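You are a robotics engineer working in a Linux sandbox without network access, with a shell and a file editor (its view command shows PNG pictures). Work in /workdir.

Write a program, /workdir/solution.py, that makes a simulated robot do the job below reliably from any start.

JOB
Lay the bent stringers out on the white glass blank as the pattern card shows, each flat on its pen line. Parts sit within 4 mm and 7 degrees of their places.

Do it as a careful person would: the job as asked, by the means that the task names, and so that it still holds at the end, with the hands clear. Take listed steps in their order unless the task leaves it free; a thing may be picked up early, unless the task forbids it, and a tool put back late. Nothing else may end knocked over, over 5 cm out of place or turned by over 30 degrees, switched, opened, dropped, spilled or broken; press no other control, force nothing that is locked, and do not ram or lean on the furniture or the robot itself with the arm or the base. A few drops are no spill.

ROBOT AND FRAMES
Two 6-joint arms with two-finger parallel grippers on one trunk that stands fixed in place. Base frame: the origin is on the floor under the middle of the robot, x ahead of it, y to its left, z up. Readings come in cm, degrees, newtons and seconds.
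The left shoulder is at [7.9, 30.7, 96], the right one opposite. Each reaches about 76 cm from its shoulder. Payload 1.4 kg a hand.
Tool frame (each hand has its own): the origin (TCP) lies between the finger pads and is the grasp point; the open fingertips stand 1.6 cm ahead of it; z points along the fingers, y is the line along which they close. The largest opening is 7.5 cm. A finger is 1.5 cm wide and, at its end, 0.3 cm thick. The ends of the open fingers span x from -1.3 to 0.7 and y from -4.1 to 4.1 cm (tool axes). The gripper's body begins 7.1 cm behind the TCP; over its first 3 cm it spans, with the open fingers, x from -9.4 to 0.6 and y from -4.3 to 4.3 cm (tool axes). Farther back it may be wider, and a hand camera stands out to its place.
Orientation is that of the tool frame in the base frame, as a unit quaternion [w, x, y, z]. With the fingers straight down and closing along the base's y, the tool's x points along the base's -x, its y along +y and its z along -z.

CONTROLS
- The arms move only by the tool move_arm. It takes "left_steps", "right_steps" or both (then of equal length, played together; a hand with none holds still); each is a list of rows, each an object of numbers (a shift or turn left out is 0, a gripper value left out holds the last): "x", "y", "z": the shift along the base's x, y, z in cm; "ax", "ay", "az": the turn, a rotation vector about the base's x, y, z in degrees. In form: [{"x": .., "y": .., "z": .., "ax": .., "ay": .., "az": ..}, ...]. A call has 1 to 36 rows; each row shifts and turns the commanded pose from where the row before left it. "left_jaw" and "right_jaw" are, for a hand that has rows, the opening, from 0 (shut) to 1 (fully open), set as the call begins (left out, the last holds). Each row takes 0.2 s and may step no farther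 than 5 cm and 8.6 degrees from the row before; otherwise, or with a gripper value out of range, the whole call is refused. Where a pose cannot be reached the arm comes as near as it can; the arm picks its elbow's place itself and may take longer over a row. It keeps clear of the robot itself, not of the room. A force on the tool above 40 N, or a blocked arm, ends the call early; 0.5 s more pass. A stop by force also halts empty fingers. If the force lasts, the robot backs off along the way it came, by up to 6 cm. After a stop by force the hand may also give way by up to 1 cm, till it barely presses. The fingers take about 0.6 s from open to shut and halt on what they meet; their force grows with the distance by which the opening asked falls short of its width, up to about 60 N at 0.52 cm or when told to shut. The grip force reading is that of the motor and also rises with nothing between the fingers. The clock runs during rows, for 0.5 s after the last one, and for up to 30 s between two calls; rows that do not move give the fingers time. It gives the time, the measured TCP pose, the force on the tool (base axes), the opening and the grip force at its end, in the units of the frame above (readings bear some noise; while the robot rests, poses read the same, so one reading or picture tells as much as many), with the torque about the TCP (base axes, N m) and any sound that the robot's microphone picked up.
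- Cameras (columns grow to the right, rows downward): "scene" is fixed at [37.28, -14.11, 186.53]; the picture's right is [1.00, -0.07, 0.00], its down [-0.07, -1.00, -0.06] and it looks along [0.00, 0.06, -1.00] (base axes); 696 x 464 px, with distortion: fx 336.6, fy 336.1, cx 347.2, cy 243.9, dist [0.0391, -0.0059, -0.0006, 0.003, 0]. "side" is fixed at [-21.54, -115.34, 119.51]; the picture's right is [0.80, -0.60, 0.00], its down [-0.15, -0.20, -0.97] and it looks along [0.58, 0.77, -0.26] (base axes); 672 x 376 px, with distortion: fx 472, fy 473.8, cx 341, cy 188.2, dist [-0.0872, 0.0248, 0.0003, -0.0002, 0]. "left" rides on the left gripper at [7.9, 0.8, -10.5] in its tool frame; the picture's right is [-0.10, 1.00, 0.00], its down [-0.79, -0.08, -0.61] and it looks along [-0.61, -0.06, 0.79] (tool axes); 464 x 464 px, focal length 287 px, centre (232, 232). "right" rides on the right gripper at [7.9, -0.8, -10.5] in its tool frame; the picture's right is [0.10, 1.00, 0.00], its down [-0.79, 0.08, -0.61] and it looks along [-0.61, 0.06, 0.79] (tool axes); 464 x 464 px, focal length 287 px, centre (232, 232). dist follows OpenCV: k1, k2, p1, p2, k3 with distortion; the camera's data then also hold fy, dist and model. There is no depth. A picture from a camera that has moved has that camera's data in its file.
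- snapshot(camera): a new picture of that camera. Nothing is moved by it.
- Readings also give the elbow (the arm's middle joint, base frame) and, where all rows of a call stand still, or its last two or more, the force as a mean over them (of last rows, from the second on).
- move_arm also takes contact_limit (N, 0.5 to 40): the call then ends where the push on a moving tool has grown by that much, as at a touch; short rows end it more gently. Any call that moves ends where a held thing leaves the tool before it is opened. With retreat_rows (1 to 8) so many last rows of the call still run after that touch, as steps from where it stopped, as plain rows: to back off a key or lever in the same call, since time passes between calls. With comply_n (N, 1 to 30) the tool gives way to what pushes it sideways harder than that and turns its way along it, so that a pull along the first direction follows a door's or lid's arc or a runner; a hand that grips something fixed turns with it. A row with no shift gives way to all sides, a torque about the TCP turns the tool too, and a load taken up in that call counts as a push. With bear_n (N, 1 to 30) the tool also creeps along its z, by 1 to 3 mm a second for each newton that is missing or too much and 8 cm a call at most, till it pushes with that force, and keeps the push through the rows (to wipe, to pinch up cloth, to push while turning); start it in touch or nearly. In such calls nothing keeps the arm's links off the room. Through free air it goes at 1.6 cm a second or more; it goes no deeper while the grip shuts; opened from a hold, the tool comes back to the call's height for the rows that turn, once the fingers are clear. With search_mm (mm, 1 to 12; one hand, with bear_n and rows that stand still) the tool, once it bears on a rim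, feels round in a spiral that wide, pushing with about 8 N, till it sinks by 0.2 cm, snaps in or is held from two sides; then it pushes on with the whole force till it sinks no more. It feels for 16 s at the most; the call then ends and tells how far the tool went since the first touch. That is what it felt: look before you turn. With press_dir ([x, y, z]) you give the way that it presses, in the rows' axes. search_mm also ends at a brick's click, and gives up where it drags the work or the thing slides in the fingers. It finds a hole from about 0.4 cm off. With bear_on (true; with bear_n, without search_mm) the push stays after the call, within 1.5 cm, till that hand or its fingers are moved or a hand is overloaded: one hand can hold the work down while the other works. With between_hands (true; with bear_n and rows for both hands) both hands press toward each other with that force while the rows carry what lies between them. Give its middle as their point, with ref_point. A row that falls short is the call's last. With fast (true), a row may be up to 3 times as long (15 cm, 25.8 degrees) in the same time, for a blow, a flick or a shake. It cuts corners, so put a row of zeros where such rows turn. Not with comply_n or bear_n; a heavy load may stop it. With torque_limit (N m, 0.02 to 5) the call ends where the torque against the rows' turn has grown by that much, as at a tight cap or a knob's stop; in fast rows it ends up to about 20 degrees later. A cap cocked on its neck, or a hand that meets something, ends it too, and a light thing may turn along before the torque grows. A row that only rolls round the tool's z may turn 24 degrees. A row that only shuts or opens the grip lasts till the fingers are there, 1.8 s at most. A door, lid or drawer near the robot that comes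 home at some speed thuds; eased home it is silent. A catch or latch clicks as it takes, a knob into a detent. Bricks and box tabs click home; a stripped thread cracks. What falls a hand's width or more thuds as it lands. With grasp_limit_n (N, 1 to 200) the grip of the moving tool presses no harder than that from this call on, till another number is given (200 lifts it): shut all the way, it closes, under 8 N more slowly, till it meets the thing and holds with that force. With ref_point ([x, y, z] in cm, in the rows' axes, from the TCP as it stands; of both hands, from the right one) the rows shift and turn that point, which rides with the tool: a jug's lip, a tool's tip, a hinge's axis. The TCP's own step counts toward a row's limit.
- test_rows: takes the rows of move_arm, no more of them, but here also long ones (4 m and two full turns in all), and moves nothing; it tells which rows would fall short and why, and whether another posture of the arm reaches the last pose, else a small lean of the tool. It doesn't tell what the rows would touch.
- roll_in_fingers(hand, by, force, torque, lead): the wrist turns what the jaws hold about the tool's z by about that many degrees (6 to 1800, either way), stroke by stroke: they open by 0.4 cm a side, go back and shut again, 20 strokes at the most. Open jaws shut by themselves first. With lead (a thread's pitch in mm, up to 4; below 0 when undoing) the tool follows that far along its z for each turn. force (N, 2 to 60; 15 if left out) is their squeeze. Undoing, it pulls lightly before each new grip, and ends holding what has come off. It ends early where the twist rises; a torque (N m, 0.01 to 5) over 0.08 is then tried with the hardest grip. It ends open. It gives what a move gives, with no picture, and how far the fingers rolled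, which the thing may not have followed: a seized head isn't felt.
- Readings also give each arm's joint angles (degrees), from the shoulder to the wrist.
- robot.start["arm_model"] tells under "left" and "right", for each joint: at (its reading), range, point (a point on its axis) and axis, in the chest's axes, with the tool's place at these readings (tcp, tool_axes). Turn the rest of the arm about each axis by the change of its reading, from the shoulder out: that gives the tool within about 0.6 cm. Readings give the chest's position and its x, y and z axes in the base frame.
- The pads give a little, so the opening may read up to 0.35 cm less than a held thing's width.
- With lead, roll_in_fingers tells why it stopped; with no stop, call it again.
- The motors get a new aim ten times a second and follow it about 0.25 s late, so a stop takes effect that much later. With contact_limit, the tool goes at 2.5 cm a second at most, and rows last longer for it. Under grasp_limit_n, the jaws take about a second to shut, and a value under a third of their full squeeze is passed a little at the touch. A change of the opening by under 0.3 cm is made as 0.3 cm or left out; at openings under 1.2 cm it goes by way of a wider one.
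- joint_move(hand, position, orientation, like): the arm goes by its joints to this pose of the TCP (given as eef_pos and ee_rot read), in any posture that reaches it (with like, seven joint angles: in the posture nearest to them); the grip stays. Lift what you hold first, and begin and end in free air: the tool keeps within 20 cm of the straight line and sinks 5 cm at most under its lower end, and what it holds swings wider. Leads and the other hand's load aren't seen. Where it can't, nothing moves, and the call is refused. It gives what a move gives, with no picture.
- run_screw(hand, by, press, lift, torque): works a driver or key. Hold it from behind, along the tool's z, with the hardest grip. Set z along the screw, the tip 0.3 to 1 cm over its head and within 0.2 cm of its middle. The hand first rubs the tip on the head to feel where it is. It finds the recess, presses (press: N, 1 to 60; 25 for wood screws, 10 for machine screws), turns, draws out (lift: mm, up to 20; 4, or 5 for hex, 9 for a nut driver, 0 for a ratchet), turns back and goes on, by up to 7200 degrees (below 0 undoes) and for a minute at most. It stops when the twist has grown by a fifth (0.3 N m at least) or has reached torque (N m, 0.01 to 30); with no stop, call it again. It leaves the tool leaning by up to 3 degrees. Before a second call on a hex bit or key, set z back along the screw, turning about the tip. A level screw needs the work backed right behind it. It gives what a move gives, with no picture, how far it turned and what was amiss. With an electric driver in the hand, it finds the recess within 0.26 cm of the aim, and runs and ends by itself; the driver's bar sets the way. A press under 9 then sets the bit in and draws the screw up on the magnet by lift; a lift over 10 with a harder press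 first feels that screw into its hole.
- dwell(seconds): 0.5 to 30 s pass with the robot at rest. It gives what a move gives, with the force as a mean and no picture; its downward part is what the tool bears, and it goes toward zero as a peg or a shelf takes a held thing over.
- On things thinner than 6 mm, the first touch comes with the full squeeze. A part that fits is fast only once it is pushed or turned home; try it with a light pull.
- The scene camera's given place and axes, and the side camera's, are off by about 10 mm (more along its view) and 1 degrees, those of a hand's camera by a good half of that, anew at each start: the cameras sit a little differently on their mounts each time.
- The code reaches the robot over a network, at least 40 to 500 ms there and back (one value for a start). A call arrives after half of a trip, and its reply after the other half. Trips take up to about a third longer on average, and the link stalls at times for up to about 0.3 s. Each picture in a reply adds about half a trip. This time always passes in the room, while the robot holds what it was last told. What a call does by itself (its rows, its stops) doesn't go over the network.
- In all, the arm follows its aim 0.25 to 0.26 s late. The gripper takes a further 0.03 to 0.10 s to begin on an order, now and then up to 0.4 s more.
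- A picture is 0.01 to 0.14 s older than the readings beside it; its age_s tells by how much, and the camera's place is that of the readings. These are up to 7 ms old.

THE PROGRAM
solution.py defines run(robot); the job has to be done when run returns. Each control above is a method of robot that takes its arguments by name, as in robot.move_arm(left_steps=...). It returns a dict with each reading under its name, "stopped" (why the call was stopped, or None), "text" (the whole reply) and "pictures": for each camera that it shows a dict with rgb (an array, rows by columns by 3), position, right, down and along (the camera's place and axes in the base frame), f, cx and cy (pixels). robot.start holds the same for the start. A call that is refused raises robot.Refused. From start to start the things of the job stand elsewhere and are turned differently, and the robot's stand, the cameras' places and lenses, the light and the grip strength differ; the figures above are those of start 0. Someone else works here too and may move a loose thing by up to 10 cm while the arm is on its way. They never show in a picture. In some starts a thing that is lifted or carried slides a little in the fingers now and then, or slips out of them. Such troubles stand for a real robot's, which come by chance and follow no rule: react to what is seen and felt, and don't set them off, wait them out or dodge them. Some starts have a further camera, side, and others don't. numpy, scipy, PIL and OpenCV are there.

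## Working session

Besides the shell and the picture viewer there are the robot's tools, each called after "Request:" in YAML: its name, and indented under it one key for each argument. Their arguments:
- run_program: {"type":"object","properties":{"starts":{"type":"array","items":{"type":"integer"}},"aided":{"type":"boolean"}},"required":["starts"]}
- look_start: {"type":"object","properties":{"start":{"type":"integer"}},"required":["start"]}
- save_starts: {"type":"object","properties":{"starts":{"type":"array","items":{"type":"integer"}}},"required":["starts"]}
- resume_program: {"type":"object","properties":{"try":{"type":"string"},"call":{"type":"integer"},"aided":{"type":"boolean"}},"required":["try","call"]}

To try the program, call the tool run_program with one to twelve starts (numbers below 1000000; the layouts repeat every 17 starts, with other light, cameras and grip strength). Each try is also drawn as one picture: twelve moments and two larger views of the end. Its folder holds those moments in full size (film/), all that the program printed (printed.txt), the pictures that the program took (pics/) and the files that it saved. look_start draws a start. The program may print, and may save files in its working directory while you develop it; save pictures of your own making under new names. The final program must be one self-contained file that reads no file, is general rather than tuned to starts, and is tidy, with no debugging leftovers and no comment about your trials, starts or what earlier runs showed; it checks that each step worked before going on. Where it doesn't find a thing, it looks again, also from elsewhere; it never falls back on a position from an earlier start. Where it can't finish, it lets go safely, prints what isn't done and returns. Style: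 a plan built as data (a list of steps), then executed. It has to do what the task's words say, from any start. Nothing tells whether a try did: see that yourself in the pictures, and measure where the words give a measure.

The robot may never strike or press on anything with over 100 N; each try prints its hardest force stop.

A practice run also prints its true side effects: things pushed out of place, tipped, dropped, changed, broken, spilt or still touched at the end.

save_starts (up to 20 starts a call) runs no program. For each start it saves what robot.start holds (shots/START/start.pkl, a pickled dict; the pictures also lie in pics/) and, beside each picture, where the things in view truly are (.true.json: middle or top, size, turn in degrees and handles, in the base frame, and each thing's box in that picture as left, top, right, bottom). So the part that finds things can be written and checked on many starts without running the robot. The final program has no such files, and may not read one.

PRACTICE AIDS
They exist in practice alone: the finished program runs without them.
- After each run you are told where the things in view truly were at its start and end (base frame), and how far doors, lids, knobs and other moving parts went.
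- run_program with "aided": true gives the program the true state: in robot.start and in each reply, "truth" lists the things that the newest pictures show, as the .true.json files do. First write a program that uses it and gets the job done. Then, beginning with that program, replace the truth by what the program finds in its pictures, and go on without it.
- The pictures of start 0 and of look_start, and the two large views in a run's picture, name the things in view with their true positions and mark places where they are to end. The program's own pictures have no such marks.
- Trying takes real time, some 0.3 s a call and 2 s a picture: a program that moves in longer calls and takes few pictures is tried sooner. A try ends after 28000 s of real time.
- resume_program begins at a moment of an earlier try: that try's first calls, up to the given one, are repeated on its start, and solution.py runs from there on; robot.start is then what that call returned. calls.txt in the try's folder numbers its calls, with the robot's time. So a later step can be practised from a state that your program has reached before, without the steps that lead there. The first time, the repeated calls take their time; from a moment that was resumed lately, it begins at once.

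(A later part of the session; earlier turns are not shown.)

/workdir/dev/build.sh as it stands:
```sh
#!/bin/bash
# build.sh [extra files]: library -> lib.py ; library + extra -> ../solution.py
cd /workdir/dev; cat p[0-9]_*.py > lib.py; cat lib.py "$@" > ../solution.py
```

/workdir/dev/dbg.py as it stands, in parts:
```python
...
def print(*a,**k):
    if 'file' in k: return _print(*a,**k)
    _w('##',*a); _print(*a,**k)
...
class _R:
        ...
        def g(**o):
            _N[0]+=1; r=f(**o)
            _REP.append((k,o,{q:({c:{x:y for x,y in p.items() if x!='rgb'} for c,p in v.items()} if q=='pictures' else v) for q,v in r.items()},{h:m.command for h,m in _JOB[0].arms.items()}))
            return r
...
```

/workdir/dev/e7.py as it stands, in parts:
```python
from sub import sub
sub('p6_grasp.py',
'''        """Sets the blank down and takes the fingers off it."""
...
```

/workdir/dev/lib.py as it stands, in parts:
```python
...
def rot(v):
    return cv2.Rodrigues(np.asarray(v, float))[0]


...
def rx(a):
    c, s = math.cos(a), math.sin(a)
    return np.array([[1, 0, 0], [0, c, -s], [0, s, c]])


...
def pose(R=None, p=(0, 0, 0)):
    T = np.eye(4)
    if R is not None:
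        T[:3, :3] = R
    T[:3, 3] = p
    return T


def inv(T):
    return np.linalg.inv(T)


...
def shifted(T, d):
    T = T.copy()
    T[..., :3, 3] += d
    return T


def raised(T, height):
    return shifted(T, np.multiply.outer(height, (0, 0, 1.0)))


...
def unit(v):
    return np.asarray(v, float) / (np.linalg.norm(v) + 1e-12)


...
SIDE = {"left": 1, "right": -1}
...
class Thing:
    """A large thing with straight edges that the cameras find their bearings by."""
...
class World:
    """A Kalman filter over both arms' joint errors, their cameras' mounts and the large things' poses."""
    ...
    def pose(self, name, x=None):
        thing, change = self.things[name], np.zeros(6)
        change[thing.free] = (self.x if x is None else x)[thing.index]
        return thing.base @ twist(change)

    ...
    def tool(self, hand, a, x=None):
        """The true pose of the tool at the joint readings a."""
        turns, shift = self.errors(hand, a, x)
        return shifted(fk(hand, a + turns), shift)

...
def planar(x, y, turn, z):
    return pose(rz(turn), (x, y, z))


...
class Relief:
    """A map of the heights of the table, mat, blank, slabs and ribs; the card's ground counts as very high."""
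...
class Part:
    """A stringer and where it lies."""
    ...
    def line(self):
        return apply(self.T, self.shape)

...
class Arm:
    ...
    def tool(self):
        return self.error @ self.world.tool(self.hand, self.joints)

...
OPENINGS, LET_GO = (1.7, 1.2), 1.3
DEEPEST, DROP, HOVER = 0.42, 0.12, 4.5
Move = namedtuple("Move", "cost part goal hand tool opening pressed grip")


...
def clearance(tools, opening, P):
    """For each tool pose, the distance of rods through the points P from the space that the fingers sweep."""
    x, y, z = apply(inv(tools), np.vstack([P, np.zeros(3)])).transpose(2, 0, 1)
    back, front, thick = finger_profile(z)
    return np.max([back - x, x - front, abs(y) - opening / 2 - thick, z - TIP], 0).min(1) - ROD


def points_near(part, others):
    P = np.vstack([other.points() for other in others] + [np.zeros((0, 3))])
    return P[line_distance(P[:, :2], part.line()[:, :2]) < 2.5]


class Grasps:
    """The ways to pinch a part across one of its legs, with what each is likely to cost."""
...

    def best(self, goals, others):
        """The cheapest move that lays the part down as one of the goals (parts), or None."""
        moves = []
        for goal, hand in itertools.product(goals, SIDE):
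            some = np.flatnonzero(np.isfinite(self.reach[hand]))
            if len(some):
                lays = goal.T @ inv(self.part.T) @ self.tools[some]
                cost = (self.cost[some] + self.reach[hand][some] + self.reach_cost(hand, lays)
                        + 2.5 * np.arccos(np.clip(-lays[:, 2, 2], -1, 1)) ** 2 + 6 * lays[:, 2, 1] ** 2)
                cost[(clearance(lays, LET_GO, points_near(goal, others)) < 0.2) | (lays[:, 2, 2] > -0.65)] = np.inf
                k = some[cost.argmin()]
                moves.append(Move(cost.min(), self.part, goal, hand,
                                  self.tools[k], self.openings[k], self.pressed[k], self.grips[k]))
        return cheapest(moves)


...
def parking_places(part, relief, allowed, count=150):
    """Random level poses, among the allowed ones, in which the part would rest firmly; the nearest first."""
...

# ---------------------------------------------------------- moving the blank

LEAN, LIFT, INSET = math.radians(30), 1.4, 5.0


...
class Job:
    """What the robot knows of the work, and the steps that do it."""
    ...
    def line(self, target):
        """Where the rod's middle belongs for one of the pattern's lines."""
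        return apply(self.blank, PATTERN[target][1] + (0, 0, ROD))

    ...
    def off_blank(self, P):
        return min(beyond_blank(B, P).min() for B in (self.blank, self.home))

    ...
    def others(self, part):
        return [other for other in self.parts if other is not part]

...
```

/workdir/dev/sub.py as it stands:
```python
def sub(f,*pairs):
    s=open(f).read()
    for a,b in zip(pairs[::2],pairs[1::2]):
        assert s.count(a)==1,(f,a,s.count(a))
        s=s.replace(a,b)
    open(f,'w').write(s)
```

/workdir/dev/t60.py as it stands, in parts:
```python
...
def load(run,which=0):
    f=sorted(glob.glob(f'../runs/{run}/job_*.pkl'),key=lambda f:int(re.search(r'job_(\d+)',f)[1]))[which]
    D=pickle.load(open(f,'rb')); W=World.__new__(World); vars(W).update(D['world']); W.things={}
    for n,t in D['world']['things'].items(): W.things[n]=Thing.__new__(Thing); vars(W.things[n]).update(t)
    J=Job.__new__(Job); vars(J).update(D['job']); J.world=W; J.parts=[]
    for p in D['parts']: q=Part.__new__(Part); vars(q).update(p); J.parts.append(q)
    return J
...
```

Request:
run_program:
  starts: [95,87,94,96,86]

```text
start 95: the program ran to its end; ended at 3363 s after 1897 calls; force stops 0; side effects: none; picture: runs/036_start95/film.png
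truly, at the start (base frame, cm): white glass blank middle [42.8, -11.5, 74.7], turned -18.0 degrees; long corner stringer middle [47.2, 2.3, 74.2], turned 2.0 degrees; long corner stringer middle [46.3, -5.4, 75.2], turned 151.0 degrees; long corner stringer middle [37.9, 6.4, 74.1], turned 40.0 degrees; long corner stringer middle [53.2, 21.9, 75.8], turned -47.0 degrees; hook stringer middle [38.8, 10.7, 75.8], turned -91.0 degrees; hook stringer middle [46.8, 10.5, 75.8], turned -91.0 degrees; short corner stringer middle [52.8, -57.1, 74.1], turned -108.0 degrees; short corner stringer middle [39.6, -29.0, 74.9], turned 119.0 degrees; short corner stringer middle [34.3, -22.6, 74.2], turned 11.0 degrees; short corner stringer middle [51.1, -33.2, 75.8], turned -47.0 degrees; square loop stringer middle [31.6, -49.9, 74.6], turned -140.0 degrees; zigzag stringer middle [46.6, -44.7, 75.8], turned -92.0 degrees; zigzag stringer middle [51.4, -44.8, 75.8], turned -92.0 degrees; ribbed cooling slab middle [43.2, -39.6, 74.8], turned -92.0 degrees; ribbed cooling slab middle [44.7, 17.4, 74.8], turned -92.0 degrees
truly, at the end (base frame, cm): white glass blank middle [42.7, -12.3, 74.6], turned -19.0 degrees; long corner stringer middle [47.3, 0.4, 74.3], turned 1.0 degrees; long corner stringer middle [33.8, -16.6, 74.9], turned 161.0 degrees; long corner stringer middle [47.1, -21.1, 74.9], turned -109.0 degrees; long corner stringer middle [38.3, -3.7, 75.1], turned 71.0 degrees; hook stringer middle [41.8, -13.1, 75.0], turned -109.0 degrees; hook stringer middle [43.7, -11.8, 75.0], turned 71.0 degrees; short corner stringer middle [32.3, -17.4, 74.9], turned 161.0 degrees; short corner stringer middle [52.8, -7.5, 75.1], turned -19.0 degrees; short corner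 stringer middle [37.6, -2.1, 75.1], turned 71.0 degrees; short corner stringer middle [47.7, -22.8, 74.9], turned -109.0 degrees; square loop stringer middle [40.2, -19.7, 74.9], turned -109.0 degrees; square loop stringer middle [45.3, -5.0, 75.1], turned 71.0 degrees; zigzag stringer middle [49.6, -14.7, 75.0], turned -19.0 degrees; zigzag stringer middle [36.0, -10.3, 75.0], turned 161.0 degrees; yellow pane middle [34.0, 67.5, 80.2], turned -180.0 degrees
Trouble: the black stringer is not where it was
Not done: one of the black lines has no stringer on it

start 87: the program ran to its end; ended at 1669 s after 785 calls; force stops 0; side effects: none; picture: runs/036_start87/film.png
truly, at the start (base frame, cm): white glass blank middle [49.2, 0.0, 74.6], turned -5.0 degrees; long corner stringer middle [56.7, 32.3, 75.8], turned 177.0 degrees; long corner stringer middle [53.4, 39.4, 75.0], turned 134.0 degrees; long corner stringer middle [59.0, 30.4, 75.8], turned -52.0 degrees; hook stringer middle [43.6, 20.6, 75.8], turned -97.0 degrees; hook stringer middle [51.6, 19.6, 75.8], turned -97.0 degrees; short corner stringer middle [35.6, -24.1, 75.1], turned 6.0 degrees; short corner stringer middle [41.4, -32.2, 75.4], turned -92.0 degrees; short corner stringer middle [54.5, -27.3, 75.8], turned -55.0 degrees; square loop stringer middle [53.4, -15.2, 74.3], turned -157.0 degrees; square loop stringer middle [57.4, -14.8, 74.4], turned -176.0 degrees; zigzag stringer middle [48.4, -38.0, 75.8], turned -100.0 degrees; zigzag stringer middle [53.1, -38.8, 75.8], turned -100.0 degrees; matchbox middle [43.0, 65.0, 74.9], turned -20.0 degrees; yellow pane middle [34.0, 77.5, 80.2], turned -180.0 degrees; ribbed cooling slab middle [45.8, -32.5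, 74.8], turned -100.0 degrees
truly, at the end (base frame, cm): white glass blank middle [48.8, -0.4, 74.5], turned -4.0 degrees; long corner stringer middle [55.4, -7.8, 74.9], turned -95.0 degrees; long corner stringer middle [41.3, -6.7, 74.9], turned 176.0 degrees; long corner stringer middle [42.3, 7.2, 74.9], turned 85.0 degrees; long corner stringer middle [56.3, 6.0, 74.9], turned -5.0 degrees; hook stringer middle [47.9, -1.3, 74.9], turned -94.0 degrees; hook stringer middle [49.7, 0.4, 74.9], turned 84.0 degrees; short corner stringer middle [57.6, 7.1, 74.9], turned -6.0 degrees; short corner stringer middle [56.5, -9.2, 74.9], turned -93.0 degrees; short corner stringer middle [40.1, -7.8, 74.9], turned 176.0 degrees; short corner stringer middle [41.3, 8.4, 74.9], turned 87.0 degrees; square loop stringer middle [49.4, 7.6, 74.9], turned 86.0 degrees; square loop stringer middle [48.1, -8.4, 74.9], turned -94.0 degrees; zigzag stringer middle [41.7, 0.2, 74.9], turned 176.0 degrees; zigzag stringer middle [56.1, -0.8, 74.9], turned -4.0 degrees; ribbed cooling slab middle [45.8, -32.5, 74.8], turned -100.0 degrees

start 94: the program ran to its end; ended at 2423 s after 1275 calls; force stops 1, the hardest at 40 N; side effects: none; picture: runs/036_start94/film.png
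truly, at the start (base frame, cm): white glass blank middle [38.9, -17.0, 74.6], turned 1.0 degrees; long corner stringer middle [55.8, 21.1, 74.9], turned -33.0 degrees; long corner stringer middle [45.9, -15.8, 75.1], turned -74.0 degrees; long corner stringer middle [50.6, 18.5, 75.8], turned -56.0 degrees; hook stringer middle [34.4, 10.0, 75.8], turned -101.0 degrees; hook stringer middle [42.3, 8.4, 75.8], turned -101.0 degrees; short corner stringer middle [51.9, -15.1, 74.3], turned 60.0 degrees; short corner stringer middle [52.7, -12.4, 74.3], turned 5.0 degrees; short corner stringer middle [47.0, -3.7, 74.3], turned 26.0 degrees; short corner stringer middle [53.0, -36.7, 75.8], turned -43.0 degrees; square loop stringer middle [33.5, -32.6, 74.6], turned -149.0 degrees; square loop stringer middle [41.8, -31.3, 74.8], turned 127.0 degrees; zigzag stringer middle [49.1, -48.4, 75.8], turned -88.0 degrees; zigzag stringer middle [53.9, -48.3, 75.8], turned -88.0 degrees; matchbox middle [38.0, 55.0, 74.9], turned -20.0 degrees; yellow pane middle [29.0, 67.5, 80.2], turned -180.0 degrees
truly, at the end (base frame, cm): white glass blank middle [38.9, -17.8, 74.5], turned 0.0 degrees; long corner stringer middle [45.9, -10.7, 74.9], turned 0.0 degrees; long corner stringer middle [45.8, -24.8, 74.9], turned -1.0 degrees; long corner stringer middle [31.9, -24.6, 74.9], turned 180.0 degrees; long corner stringer middle [31.9, -10.9, 74.9], turned 90.0 degrees; hook stringer middle [39.8, -17.0, 74.9], turned 90.0 degrees; hook stringer middle [38.0, -18.7, 74.9], turned -89.0 degrees; short corner stringer middle [30.6, -25.8, 74.9], turned 180.0 degrees; short corner stringer middle [47.1, -25.9, 74.9], turned 0.0 degrees; short corner stringer middle [30.7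, -9.7, 74.9], turned 90.0 degrees; short corner stringer middle [47.1, -9.5, 74.9], turned 1.0 degrees; square loop stringer middle [38.9, -25.9, 74.9], turned -90.0 degrees; square loop stringer middle [39.0, -9.7, 74.9], turned 90.0 degrees; zigzag stringer middle [46.1, -17.9, 74.9], turned -1.0 degrees; zigzag stringer middle [31.7, -17.7, 74.9], turned -180.0 degrees; yellow pane middle [29.0, 67.5, 80.2], turned -180.0 degrees
Trouble: the blue stringer is not where it was
Trouble: the arm stopped: stopped in row 1 (right hand): the force on the tool passed its limit at 40 N (the readings are from after the stop); the commanded pose is now the measured one

start 96: the program ran to its end; ended at 888 s after 481 calls; force stops 0; side effects: none; picture: runs/036_start96/film.png
truly, at the start (base frame, cm): white glass blank middle [47.6, -5.9, 74.5], turned 174.0 degrees; long corner stringer middle [41.4, 7.8, 75.0], turned 76.0 degrees; long corner stringer middle [57.9, 32.1, 75.1], turned 2.0 degrees; long corner stringer middle [55.3, 33.7, 74.6], turned 111.0 degrees; long corner stringer middle [60.0, 24.4, 75.8], turned -47.0 degrees; hook stringer middle [45.4, 13.5, 75.8], turned -92.0 degrees; hook stringer middle [53.4, 13.1, 75.8], turned -92.0 degrees; short corner stringer middle [32.9, -38.9, 74.1], turned -103.0 degrees; short corner stringer middle [54.8, -10.6, 74.9], turned -46.0 degrees; short corner stringer middle [59.1, -26.2, 74.1], turned -161.0 degrees; short corner stringer middle [57.6, -31.4, 75.8], turned -49.0 degrees; square loop stringer middle [51.5, -10.7, 75.0], turned 107.0 degrees; square loop stringer middle [50.2, -45.2, 75.5], turned -97.0 degrees; zigzag stringer middle [52.7, -42.7, 75.8], turned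 -94.0 degrees; zigzag stringer middle [57.4, -43.0, 75.8], turned -94.0 degrees; ribbed cooling slab middle [51.5, 20.1, 74.8], turned -92.0 degrees
truly, at the end (base frame, cm): white glass blank middle [47.6, -5.9, 74.5], turned 174.0 degrees; long corner stringer middle [39.9, -12.3, 74.9], turned 175.0 degrees; long corner stringer middle [55.2, 0.6, 74.9], turned -5.0 degrees; long corner stringer middle [41.5, 1.7, 74.9], turned 84.0 degrees; long corner stringer middle [53.9, -13.4, 74.9], turned -96.0 degrees; hook stringer middle [48.6, -5.0, 74.9], turned 82.0 degrees; hook stringer middle [46.6, -6.8, 74.9], turned -96.0 degrees; short corner stringer middle [40.1, 3.2, 74.9], turned 85.0 degrees; short corner stringer middle [55.1, -14.8, 74.9], turned -96.0 degrees; short corner stringer middle [38.7, -13.2, 74.9], turned 174.0 degrees; short corner stringer middle [56.4, 1.3, 74.9], turned -5.0 degrees; square loop stringer middle [46.8, -13.9, 74.9], turned -95.0 degrees; square loop stringer middle [48.4, 2.2, 74.9], turned 84.0 degrees; zigzag stringer middle [40.4, -5.3, 74.9], turned 174.0 degrees; zigzag stringer middle [54.7, -6.6, 74.9], turned -6.0 degrees; yellow pane middle [34.0, 72.5, 80.2], turned -180.0 degrees

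start 86: the program ran to its end; ended at 1884 s after 905 calls; force stops 0; side effects: none; picture: runs/036_start86/film.png
truly, at the start (base frame, cm): white glass blank middle [45.6, -1.1, 74.6], turned 5.0 degrees; long corner stringer middle [53.3, 31.8, 75.4], turned 53.0 degrees; long corner stringer middle [57.1, 12.5, 74.3], turned -3.0 degrees; long corner stringer middle [51.5, 25.9, 75.6], turned 28.0 degrees; long corner stringer middle [56.1, 36.4, 75.8], turned -36.0 degrees; hook stringer middle [43.8, 22.8, 75.8], turned -81.0 degrees; hook stringer middle [51.7, 24.0, 75.8], turned -81.0 degrees; short corner stringer middle [50.1, -43.4, 74.1], turned -171.0 degrees; short corner stringer middle [53.7, -22.9, 75.8], turned -55.0 degrees; square loop stringer middle [59.4, -5.1, 74.6], turned 48.0 degrees; square loop stringer middle [49.6, -19.9, 75.8], turned 86.0 degrees; zigzag stringer middle [47.5, -33.6, 75.8], turned -100.0 degrees; zigzag stringer middle [52.2, -34.4, 75.8], turned -100.0 degrees; ribbed cooling slab middle [44.9, -28.1, 74.8], turned -100.0 degrees; ribbed cooling slab middle [48.5, 30.5, 74.8], turned -81.0 degrees; matchbox middle [43.0, 70.0, 74.9], turned -20.0 degrees
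truly, at the end (base frame, cm): white glass blank middle [45.8, -0.5, 74.5], turned 7.0 degrees; long corner stringer middle [51.9, 7.2, 74.9], turned 8.0 degrees; long corner stringer middle [53.6, -6.7, 74.9], turned -84.0 degrees; long corner stringer middle [38.0, 5.6, 74.9], turned 97.0 degrees; long corner stringer middle [39.7, -8.4, 74.9], turned -173.0 degrees; hook stringer middle [45.1, -1.4, 74.9], turned -82.0 degrees; hook stringer middle [46.7, 0.6, 74.9], turned 97.0 degrees; short corner stringer middle [38.6, -9.6, 74.9], turned -173.0 degrees; short corner stringer middle [52.9, 8.6, 74.9], turned 8.0 degrees; short corner stringer middle [36.7, 6.6, 74.9], turned 98.0 degrees; short corner stringer middle [55.0, -7.5, 74.9], turned -82.0 degrees; square loop stringer middle [44.8, 7.5, 74.9], turned 97.0 degrees; square loop stringer middle [46.9, -8.5, 74.9], turned -82.0 degrees; zigzag stringer middle [38.8, -1.5, 74.9], turned -173.0 degrees; zigzag stringer middle [53.1, 0.6, 74.9], turned 6.0 degrees; short candle middle [15.5, -74.0, 77.9], turned -90.0 degrees
Trouble: the blue stringer is not where it was
```

```bash
cd /workdir/dev; grep -v "hover\|shut\|^\[[0-9]*\] blank\|weak\|laid v" ../runs/036_start95/debug.txt | cut -c1-420 | head -90
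```

```text
[0] STEP move the hands aside
[2] STEP find the blank and the slabs
[3] STEP survey the table
[64] PARTS 13 30 bla[47.8 -5.  75.2]1.00 bla[51.5 21.9 75.8]1.00 gre[ 31.5 -49.9  74.8]1.00 red[ 33.6 -23.4  74.3]1.00 red[ 50.  -33.1  75.8]1.00 red[ 52.3 -56.1  74.1]1.00 red[ 40.5 -29.2  75.3]1.00 blu[ 46.4 -44.6  75.9]0.99 bla[37.7  4.7 74.1]0.63 blu[ 51.2 -44.7  75.8]0.97 ora[46.3 11.5 75.8]1.00 ora[38.3 11.7 75.9]1.00 bla[46.   1.1 74.2]0.53
[64] STEP lay the stringers out
[67] PICK v0 black [47.8 -5.  75.2] ->4 right cost 0.7 open 1.7 pr True z [ 0.09  0.16 -0.98] share 0.98 moved 0.01 0.3 t=186
[88] PICK v4 red [ 33.6 -23.4  74.3] ->3 right cost 0.2 open 1.7 pr True z [ 0.06  0.01 -1.  ] share 0.97 moved 0.02 0.3 t=216
[121] PICK v11 green [ 31.5 -49.9  74.8] ->8 right cost 0.6 open 1.7 pr True z [ 0.11  0.09 -0.99] share 0.98 moved 0.03 0.3 t=257
[140] PICK v15 red [ 52.3 -56.2  74.1] ->5 right cost 0.9 open 1.7 pr True z [-0. -0. -1.] share 0.97 moved 0.07 0.3 t=283
[159] PICK v19 orange [38.3 11.7 75.9] ->9 right cost 1.0 open 1.7 pr False z [ 0.01  0.34 -0.94] share 0.97 moved 0.04 0.1 t=306
[180] PICK v23 red [ 50.1 -33.1  75.8] ->7 right cost 1.1 open 1.2 pr True z [ 0.12  0.12 -0.99] share 0.97 moved 0.06 0.2 t=328
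[199] PICK v27 blue [ 46.4 -44.6  75.9] ->13 right cost 1.2 open 1.7 pr True z [ 0. -0. -1.] share 0.97 moved 0.05 0.2 t=350
[220] PICK v31 red [ 40.5 -29.2  75.3] ->1 right cost 1.3 open 1.7 pr True z [ 0.11 -0.19 -0.98] share 0.97 moved 0.05 0.2 t=379
[254] PICK v38 black [51.5 21.9 75.8] ->2 left cost 1.4 open 1.7 pr False z [-0.  0. -1.] share 0.98 moved 0.07 0.2 t=437
[275] PICK v42 blue [ 51.1 -44.8  75.8] ->10 right cost 1.7 open 1.7 pr True z [-0.01 -0.   -1.  ] share 0.97 moved 0.07 0.4 t=464
[295] PICK v46 orange [46.4 11.5 75.8] ->12 left cost 1.9 open 1.7 pr False z [ 0.01  0.36 -0.93] share 0.97 moved 0.05 0.3 t=491
[320] PARTS 13 4 bla[37.7  4.8 74. ]0.64
[328] PARTS 13 4 bla[46.   1.3 74.3]0.55
[328] STEP look closely at stringers that are left
[328] STEP look again for missing stringers
[328] STEP fetch stringers from under the blank
[378] find blank [42.66 14.22 76.3 ] 0.7231323601108656
[378] PARTS 12 6 
[395] PARTS 13 8 gre[ 45.1 -11.2  74.3]1.00
[397] PICK v74 green [ 45.  -11.2  74.3] ->11 right cost 0.7 open 1.7 pr True z [ 0.1  -0.13 -0.99] share 0.98 moved 0.10 0.2 t=780
[475] PARTS 14 30 blu[49.3 11.9 76.4]1.00
[475] STEP put the blank back
[526] find blank [ 42.91 -12.28  74.8 ] 0.8912696851367943
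[526] PARTS 13 6 
[526] STEP check the pattern
[539] PARTS 14 6 blu[ 49.6 -10.   75.1]0.73
[539] CHECK 10 2:0.18/1 3:0.09/0 4:0.09/0 5:0.07/0 7:0.14/0 8:0.06/0 9:0.09/0 10:0.08/0 11:0.14/0 12:0.08/0
[542] PICK v92 blue [ 49.6 -10.   75.1] ->13 right cost 1.3 open 1.7 pr True z [ 0.07 -0.16 -0.98] share 0.97 moved 0.01 0.3 t=1190
[573] PARTS 14 4 red[51.8 -7.7 75.1]1.00
[575] PICK v101 red [51.8 -7.7 75.1] ->1 right cost 1.1 open 1.7 pr True z [ 0.05  0.17 -0.98] share 0.97 moved 0.01 0.2 t=1242
[596] PICK v105 black [37.8  4.7 74.1] ->0 right cost 0.7 open 1.7 pr True z [ 0.17  0.14 -0.98] share 0.73 moved 0.19 1.1 t=1274
[596] ## Trouble: the black stringer is not where it was
[605] PARTS 15 4 bla[37.8  4.7 74.1]0.88 red[37.7 -3.  75.1]0.46
[608] PICK v110 black [37.8  4.7 74.1] ->6 right cost 0.3 open 1.7 pr True z [-0.02  0.02 -1.  ] share 0.94 moved 0.02 0.5 t=1293
[627] STEP lay the stringers out
[627] STEP look closely at stringers that are left
[627] STEP look again for missing stringers
[627] STEP fetch stringers from under the blank
[677] find blank [42.91 13.97 76.3 ] 0.7339255769545238
[677] PARTS 13 6 
[694] PARTS 13 8 
[755] PARTS 14 30 blu[49.3 11.6 76.5]0.91
[755] STEP put the blank back
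[806] find blank [ 42.91 -12.53  74.8 ] 0.893567263628497
[806] PARTS 13 6 
[806] STEP check the pattern
[819] PARTS 14 6 blu[ 49.5 -14.8  75.1]0.75
[819] CHECK 6 3:0.15/0 6:0.21/0 8:0.18/0 9:0.08/0 12:0.11/1 13:0.07/2
[822] PICK v144 blue [ 35.9 -10.3  75.1] ->10 right cost 0.7 open 1.7 pr True z [-0.07  0.17 -0.98] share 0.97 moved 0.02 0.2 t=1992
[846] PICK v149 red [ 47.5 -21.5  74.9] ->7 right cost 0.8 open 1.7 pr True z [-0.  0. -1.] share 0.97 moved 0.04 0.2 t=2035
[876] PICK v156 red [ 33.5 -17.1  75.1] ->5 right cost 0.8 open 1.7 pr True z [ 0.14 -0.05 -0.99] share 0.97 moved 0.04 0.2 t=2091
[896] PICK v160 black [ 35.5 -16.   75. ] ->4 right cost 0.9 open 1.7 pr True z [ 0.15 -0.05 -0.99] share 0.98 moved 0.03 0.4 t=2125
[919] PICK v165 green [ 40.4 -19.9  75. ] ->11 right cost 1.0 open 1.7 pr True z [-0.05 -0.15 -0.99] share 0.98 moved 0.03 0.3 t=2166
[944] PICK v170 red [52.1 -8.  75. ] ->1 right cost 1.1 open 1.7 pr True z [ 0.06  0.17 -0.98] share 0.97 moved 0.07 0.3 t=2209
[969] PICK v175 black [38.8 -5.4 75.1] ->2 right cost 0.6 open 1.7 pr True z [-0.01  0.   -1.  ] share 0.98 moved 0.09 0.4 t=2257
[988] STEP lay the stringers out
[988] STEP look closely at stringers that are left
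[988] STEP look again for missing stringers
[988] STEP fetch stringers from under the blank
[1038] find blank [42.91 13.72 76.3 ] 0.7335587715213276
[1038] PARTS 13 6 
[1055] PARTS 14 8 red[ 37.3 -28.9  76.4]0.38
[1116] PARTS 14 30 blu[49.3 11.6 76.4]0.97
[1116] STEP put the blank back
[1167] find blank [ 42.91 -12.28  74.8 ] 0.8911739203927427
[1167] PARTS 13 6 
[1167] STEP check the pattern
[1180] PARTS 14 6 blu[ 49.4 -14.7  75.2]0.68
[1180] CHECK 9 1:0.29/0 2:0.18/0 4:0.12/0 5:0.15/2 7:0.12/0 9:0.10/0 10:0.10/0 11:0.15/0 12:0.10/1
[1189] PARTS 14 4 blu[ 49.4 -14.6  75. ]1.00
[1191] PICK v213 red [37.8 -3.  75.2] ->3 right cost 0.4 open 1.7 pr True z [ 0.    0.01 -1.  ] share 0.97 moved 0.04 0.2 t=3034
[1212] PICK v217 black [ 46.4 -19.3  75. ] ->6 right cost 0.4 open 1.7 pr True z [-0.  0. -1.] share 0.98 moved 0.00 0.2 t=3089
[1236] PICK v221 green [45.2 -5.  75.1] ->8 right cost 0.5 open 1.7 pr True z [ 0.06  0.17 -0.98] share 0.98 moved 0.05 0.2 t=3138
[1257] STEP lay the stringers out
[1257] STEP look closely at stringers that are left
[1257] STEP look again for missing stringers
[1257] STEP fetch stringers from under the blank
[1307] find blank [42.91 13.97 76.3 ] 0.7378602216568827
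[1307] PARTS 13 6 
[1324] PARTS 14 8 red[ 37.  -28.8  76.5]0.60
[1385] PARTS 14 30 blu[49.4 11.6 76.4]0.83
[1385] STEP put the blank back
[1436] find blank [ 42.91 -12.28  74.8 ] 0.8909362387253554
[1436] PARTS 13 6 
[1436] STEP check the pattern
```

```bash
cd /workdir/dev; cat rp.py; cat inject.py | head -60; sed -n 30,183p p0_kin.py; ls ../runs/036_start95 ../runs/036_start96
```

```text
"""rp.py RUN LAST : replays a run's replies to its own solution.py up to call LAST; pickles the job's state to /tmp/job_RUN_LAST.pkl"""
import sys,os,pickle,numpy as np,cv2,copy,glob,importlib.util
from replay import Stop,load
class Robot:
    class Refused(Exception): pass
    def __init__(s,run,last):
        s.start,s.R=pickle.load(open(run+'/replies.pkl','rb')); s.n=0; s.last=min(last,len(s.R))
        s.pics=sorted((f for f in glob.glob(run+'/pics/*.png') if not os.path.basename(f).startswith('000')),key=lambda f:int(os.path.basename(f).split('_')[0]))
        s.short={int(l[1:l.index(']')]) for l in open(run+'/debug.txt') if '] short' in l or 'fell short' in l}
    def __getattr__(s,k):
        def f(**o):
            if s.n>=s.last or s.R[s.n][0]!=k: raise Stop(f'{s.n} {k}')
            r=copy.deepcopy(s.R[s.n][2]); s.n+=1
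            r.setdefault('text','out of reach' if s.n in s.short else '')
            if k=='snapshot': r['pictures'][o['camera']]['rgb']=cv2.imread(s.pics.pop(0))[...,::-1].copy()
            return r
        return f
name,last=sys.argv[1],int(sys.argv[2]); cv2.setNumThreads(1)
run='/workdir/runs/'+name; os.makedirs('/tmp/rp/'+name,exist_ok=True); os.chdir('/tmp/rp/'+name)
m=load(run+'/solution.py'); rb=Robot(run,last)
try: m.run(rb)
except Stop as e: print('stop',e)
j=m._JOB[0]; j.robot=None
for a in j.arms.values(): a.robot=None
pickle.dump(j,open(f'/tmp/job_{name}_{last}.pkl','wb'))


# ---- development: beliefs are spoilt as if someone had moved things
_adv=Job.advance; _place=Job.place; _K=[0,set()]
def _once(k):
    if len(_JOB[0].laid())>=k and k not in _K[1]: _K[1].add(k); return True
def _move_thing(job,name,dx,dy,turn):
    T=job.world.pose(name); D=shifted(pose(None,T[:3,3])@pose(rz(np.radians(turn)))@pose(None,-T[:3,3]),(dx,dy,0))
    t=job.world.things[name]; t.base=D@t.base; job.follow_things()
    if name=='blank': job.home=job.blank; job.unseen=apply(D,job.unseen)
    _w('INJECT',name,dx,dy,turn); return D
def advance(job):
    rng=np.random.default_rng(int(job.home[0,3]*10)+len(_K[1]))
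    if _once(1):
        p=job.next_move().part; R=Relief(job.world)
        for _ in range(500):
            a=rng.uniform(0,6.3); T=shifted(p.T,(9.5*np.cos(a),9.5*np.sin(a),0)); q=Part(p.kind,pose(rz(a),T[:3,3])@pose(rx(0 if p.T[2,2]>0 else np.pi)))
            h=R.height(q.points())
            if h.max()<77 and q.points()[:,0].min()>24 and min(q.distance(o) for o in job.parts)>1: break
        _w('INJECT part',p.kind,p.T[:3,3],'->',q.T[:3,3]); p.T=raised(q.T,h.max()+ROD-q.T[2,3])
    elif _once(6):
        name='left' if rng.random()<.5 else 'right'; _move_thing(job,name,-3,SIDE[name]*7,8)
    elif _once(10):
        for p in job.loose():
            for t in job.free_lines():
                g=ways_to_lie(p,job.line(t))
                if g and not job.pinned(p) and 'x' not in _K[1]: _K[1].add('x'); _w('INJECT laid',p.kind,p.T[:3,3]); p.T=g[0].T
    return _adv(job)
def place(job,arm,move,grip,pinch):
    if move.goal.target is not None and _once(3):
        D=_move_thing(job,'blank',-6,4 if job.home[1,3]<-6 else -4,12); move.goal.T=D@move.goal.T
    return _place(job,arm,move,grip,pinch)
Job.advance=advance; Job.place=place

def rotvec(R):
    return Rotation.from_matrix(R).as_rotvec()


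def rx(a):
    c, s = math.cos(a), math.sin(a)
    return np.array([[1, 0, 0], [0, c, -s], [0, s, c]])


def ry(a):
    c, s = math.cos(a), math.sin(a)
    return np.array([[c, 0, s], [0, 1, 0], [-s, 0, c]])


def rz(a):
    c, s = math.cos(a), math.sin(a)
    return np.array([[c, -s, 0], [s, c, 0], [0, 0, 1]])


def pose(R=None, p=(0, 0, 0)):
    T = np.eye(4)
    if R is not None:
        T[:3, :3] = R
    T[:3, 3] = p
    return T


def inv(T):
    return np.linalg.inv(T)


def apply(T, P):
    """Points carried by a pose, or by each of many poses."""
    shift = T[:3, 3] if T.ndim == 2 else T[:, None, :3, 3]
    return np.asarray(P, float) @ T[..., :3, :3].swapaxes(-1, -2) + shift


def shifted(T, d):
    T = T.copy()
    T[..., :3, 3] += d
    return T


def raised(T, height):
    return shifted(T, np.multiply.outer(height, (0, 0, 1.0)))


def twist(x):
    """The pose for a rotation vector and a shift."""
    return pose(rot(x[:3]), x[3:6])


def poses_of(R, p):
    T = np.tile(np.eye(4), (len(R), 1, 1))
    T[:, :3, :3], T[:, :3, 3] = R, p
    return T


def between(a, b, t):
    """The pose at the share t of the straight way from a to b."""
    return pose(rot(t * rotvec(b[:3, :3] @ a[:3, :3].T)) @ a[:3, :3], (1 - t) * a[:3, 3] + t * b[:3, 3])


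def gap(a, b):
    """How far two poses lie apart, in cm and in degrees."""
    return np.linalg.norm(a[:3, 3] - b[:3, 3]), math.degrees(np.linalg.norm(rotvec(b[:3, :3] @ a[:3, :3].T)))


def adjoint(T):
    """Carries a small turn and shift from the frame T to the world's origin."""
    R = T[:3, :3]
    return np.block([[R, np.zeros((3, 3))], [np.cross(T[:3, 3], R.T).T, R]])


def unit(v):
    return np.asarray(v, float) / (np.linalg.norm(v) + 1e-12)


def units(V):
    return V / (np.linalg.norm(V, axis=-1, keepdims=True) + 1e-12)


def wrap(a):
    return (a + np.pi) % (2 * np.pi) - np.pi


# -------------------------------------------------------------- kinematics

DOWN = np.diag([-1.0, 1.0, -1.0])
SIDE = {"left": 1, "right": -1}
UPPER, FORE, FORE_UP, WRIST, HAND, CRANK = 26.4, 24.5, 6.0, 7.4, 16.63, 4.4
BEAM = np.array([[-20.0, -42.0, 78.0], [16.2, 42.0, 85.0]])
SHOULDER, SHOULDER_RADIUS = np.array([[6.0, 30.0, 85.0], [6.0, 30.0, 101.0]]), 5.0
LIMITS = {hand: np.radians([yaw, (-88, 118), (-88, 85), (-178, -2), (-88, 88), (-118, 118)])
          for hand, yaw in (("left", (-173, 148)), ("right", (-148, 173)))}


def links(hand, a):
    """Points on the six joint axes, the axes, and the tool's pose."""
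    p0 = np.array([6.0, 30.0 * SIDE[hand], 96.0])
    R0 = rz(a[0])
    p1 = p0 + 2.0 * R0[:, 0]
    p2 = p1 + UPPER * (R0 @ ry(a[1]))[:, 2]
    p3 = p2 + R0 @ ry(a[1] + a[2]) @ (FORE, 0, FORE_UP)
    R3 = R0 @ ry(a[1] + a[2] + a[3])
    p4 = p3 - WRIST * R3[:, 2]
    R5 = R3 @ rx(a[4]) @ rz(a[5])
    tool = pose(R5 @ DOWN, p4 + R5 @ (-CRANK, 0, -HAND))
    return (np.array([p0, p1, p2, p3, p4, p4]),
            np.array([R0[:, 2], R0[:, 1], R0[:, 1], R0[:, 1], R3[:, 0], R5[:, 2]]), tool)


def fk(hand, a):
    return links(hand, a)[2]


def ik(hand, T):
    """Joint angles for one or many tool poses, and how far (radians) they stay from the nearest limit."""
    R5 = T[..., :3, :3] @ DOWN
    x, y, z = (T[..., :3, 3] + R5 @ (CRANK, 0, HAND) - (6.0, 30.0 * SIDE[hand], 96.0)).T
    yaw = np.arctan2(y, x)
    across = np.cos(yaw) * R5[..., 1, :].T - np.sin(yaw) * R5[..., 0, :].T
    side, roll = -np.arcsin(np.clip(across[2], -1, 1)), np.arctan2(across[0], across[1])
    pitch = np.arctan2(np.cos(yaw) * R5[..., 0, 2] + np.sin(yaw) * R5[..., 1, 2], R5[..., 2, 2])
    r, z = np.hypot(x, y) - 2.0 + WRIST * np.sin(pitch), z + WRIST * np.cos(pitch)
    fore = math.hypot(FORE, FORE_UP)
    beyond = np.hypot(r, z) - (UPPER + fore - 0.001)
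    d = np.maximum(np.hypot(r, z) - np.maximum(beyond, 0), 3.0)
    shoulder = np.arctan2(r, z) - np.arccos((UPPER ** 2 + d * d - fore ** 2) / (2 * UPPER * d))
    slope = np.arctan2(z - UPPER * np.cos(shoulder), r - UPPER * np.sin(shoulder))
    elbow = math.atan2(FORE_UP, FORE) - slope - shoulder
    a = np.array([yaw, shoulder, elbow, pitch - shoulder - elbow, side, roll]).T
    low, high = LIMITS[hand].T
    return a, np.minimum(np.minimum(a - low, high - a).min(-1), -0.08 * beyond)


def gravity_torques(hand, a):
    """The torque (N m) that the arm's own weight puts on each joint."""
    points, axes, tool = links(hand, a)
    places = np.array([(points[1] + points[2]) / 2, (points[2] + points[3]) / 2, (points[3] + points[4]) / 2,
                       apply(tool, (-CRANK, 0, -15)), apply(tool, (-3.5, 0, -9))])
    arms = places[None] - points[:, None]
    turning = arms[..., 0] * axes[:, 1:2] - arms[..., 1] * axes[:, 0:1]
    return np.triu(turning * (1.47, 0.98, 0.47, 0.4, 0.7), -1).sum(1) * 0.0981


ZEROED = {hand: np.radians([-2.4 * s, 28.2, 3.6, -33.3, -5 * s, -3.3 * s]) for hand, s in SIDE.items()}
ZEROED_LOAD = {hand: gravity_torques(hand, a) for hand, a in ZEROED.items()}


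def added_load(hand, a):
    """The joints' load beyond that of the posture in which the arm reads its tool's place truly."""
    return gravity_torques(hand, a) - ZEROED_LOAD[hand]
../runs/036_start95:
calls.txt
debug.txt
end.pkl
film
film.png
job_1116.pkl
job_1167.pkl
job_1257.pkl
job_1385.pkl
job_1436.pkl
job_1588.pkl
job_1716.pkl
job_1765.pkl
job_1897.pkl
job_328.pkl
job_475.pkl
job_526.pkl
job_627.pkl
job_64.pkl
job_755.pkl
job_806.pkl
job_988.pkl
pics
printed.txt
replies.pkl
solution.py
views.pkl

../runs/036_start96:
calls.txt
debug.txt
end.pkl
film
film.png
job_466.pkl
job_481.pkl
job_64.pkl
pics
printed.txt
replies.pkl
solution.py
views.pkl
```

```bash
cd /workdir/dev; export OMP_NUM_THREADS=1 OPENBLAS_NUM_THREADS=1; python3 - <<'E'
from sub import sub
f='p6_grasp.py'
sub(f,'''DEEPEST, DROP, HOVER = 0.42, 0.12, 4.5
''','''DEEPEST, DROP, HOVER = 0.42, 0.12, 4.5
STANDING = math.radians(78)
''')
sub(f,'''    def best(self, goals, others):
        """The cheapest move that lays the part down as one of the goals (parts), or None."""
        moves = []
        for goal, hand in itertools.product(goals, SIDE):
            some = np.flatnonzero(np.isfinite(self.reach[hand]))
            if len(some):
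                lays = goal.T @ inv(self.part.T) @ self.tools[some]
''','''    def best(self, goals, others, downward=0.65):
        """The cheapest move that sets the part down as one of the goals (parts), or None."""
        moves = []
        for goal, hand in itertools.product(goals, SIDE):
            change = goal.T @ inv(self.part.T)
            some = np.flatnonzero(np.isfinite(self.reach[hand]) & (self.tools[:, :, 2] @ change[2] < -downward))
            if len(some):
                lays = change @ self.tools[some]
''')
sub(f,"cost[(clearance(lays, LET_GO, points_near(goal, others)) < 0.2) | (lays[:, 2, 2] > -0.65)] = np.inf","cost[clearance(lays, LET_GO, points_near(goal, others)) < 0.2] = np.inf")
sub(f,'''

# ---------------------------------------------------------- moving the blank
''','''

def tipped(part, angle):
    """The level part, turned up by an angle about its last leg."""
    before, corner = part.line()[-3:-1]
    turn = pose(rot(angle * unit(np.cross(before - corner, (0, 0, 1.0)))))
    return Part(part.kind, shifted(turn @ shifted(part.T, -corner), corner))


# ---------------------------------------------------------- moving the blank
''')
E
./build.sh dbg.py; cat > h1.py <<'E'
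import sys,pickle,glob,numpy as np,time
sys.path.insert(0,'.')
import lib as m
def load_job(f):
    d=pickle.load(open(f,'rb')); j=m.Job.__new__(m.Job); vars(j).update(d['job'])
    w=m.World.__new__(m.World); vars(w).update(d['world']); th={}
    for n,v in w.things.items(): t=m.Thing.__new__(m.Thing); vars(t).update(v); th[n]=t
    w.things=th; j.world=w; j.parts=[]
    for v in d['parts']: p=m.Part.__new__(m.Part); vars(p).update(v); j.parts.append(p)
    j.relief=m.Relief(w); return j
def last(run): return sorted(glob.glob(f'/workdir/runs/{run}/job_*.pkl'),key=lambda f:int(f.split('_')[-1][:-4]))[-1]
if __name__=='__main__':
  rng=np.random.default_rng(0)
  for run in sys.argv[1:]:
    j=load_job(last(run)); hook=[p for p in j.parts if p.kind=='orange'][0]; others=j.others(hook)
    def allowed(P): return j.off_blank(P)>2
    goals=m.parking_places(hook,j.relief,allowed); st=[m.tipped(g,m.STANDING) for g in goals]
    out=[]
    for k in range(8):
        p=m.Part('orange',m.raised(j.blank,0.1)@m.planar(0,0,k*np.pi/4,0)@m.pose(m.rx(np.pi)))
        t=time.time(); g=m.Grasps(p,[],j.relief,[]); mv=g.best(st,others,0.3)
        n=sum(g.best([s],others,0.3) is not None for s in st)
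        out.append(f"{n} {mv.cost:.1f} {mv.hand[0]} z{mv.goal.line()[1,2]-74:.1f} c{mv.tool[2,0]:.1f}" if mv else '-')
    print(run,len(goals),' | '.join(out),f'{time.time()-t:.1f}s')
E
python3 h1.py 036_start96 036_start87 036_start94 036_start86 036_start95
```

```text
036_start96 150 6 7.3 r z1.8 c-0.6 | - | - | - | 1 7.3 l z1.8 c-0.6 | 7 7.2 r z1.8 c-0.6 | 8 7.2 r z1.8 c-0.6 | 7 7.2 r z1.8 c-0.6 1.1s
036_start87 150 9 7.2 r z1.8 c-0.6 | - | - | - | 3 7.3 l z1.8 c-0.6 | 6 7.2 l z1.8 c-0.6 | 12 7.2 r z1.8 c-0.6 | 12 7.2 r z1.8 c-0.6 1.2s
036_start94 150 7 7.3 r z1.8 c-0.6 | - | - | 4 10.4 l z1.8 c-0.6 | 7 7.3 l z1.8 c-0.6 | 14 7.2 l z1.8 c-0.6 | 12 7.2 r z1.8 c-0.6 | 7 7.2 r z1.8 c-0.6 0.6s
036_start86 150 5 7.2 r z1.8 c-0.6 | - | - | 2 11.1 l z1.8 c-0.6 | 3 7.3 l z1.8 c-0.6 | 6 7.2 l z1.8 c-0.6 | 8 7.2 l z1.8 c-0.6 | 7 7.2 r z1.8 c-0.6 1.2s
036_start95 150 2 8.3 r z1.8 c-0.6 | - | - | - | - | 1 10.3 l z1.8 c-0.6 | 3 8.2 r z1.8 c-0.6 | 3 8.2 r z1.8 c-0.6 1.1s
```

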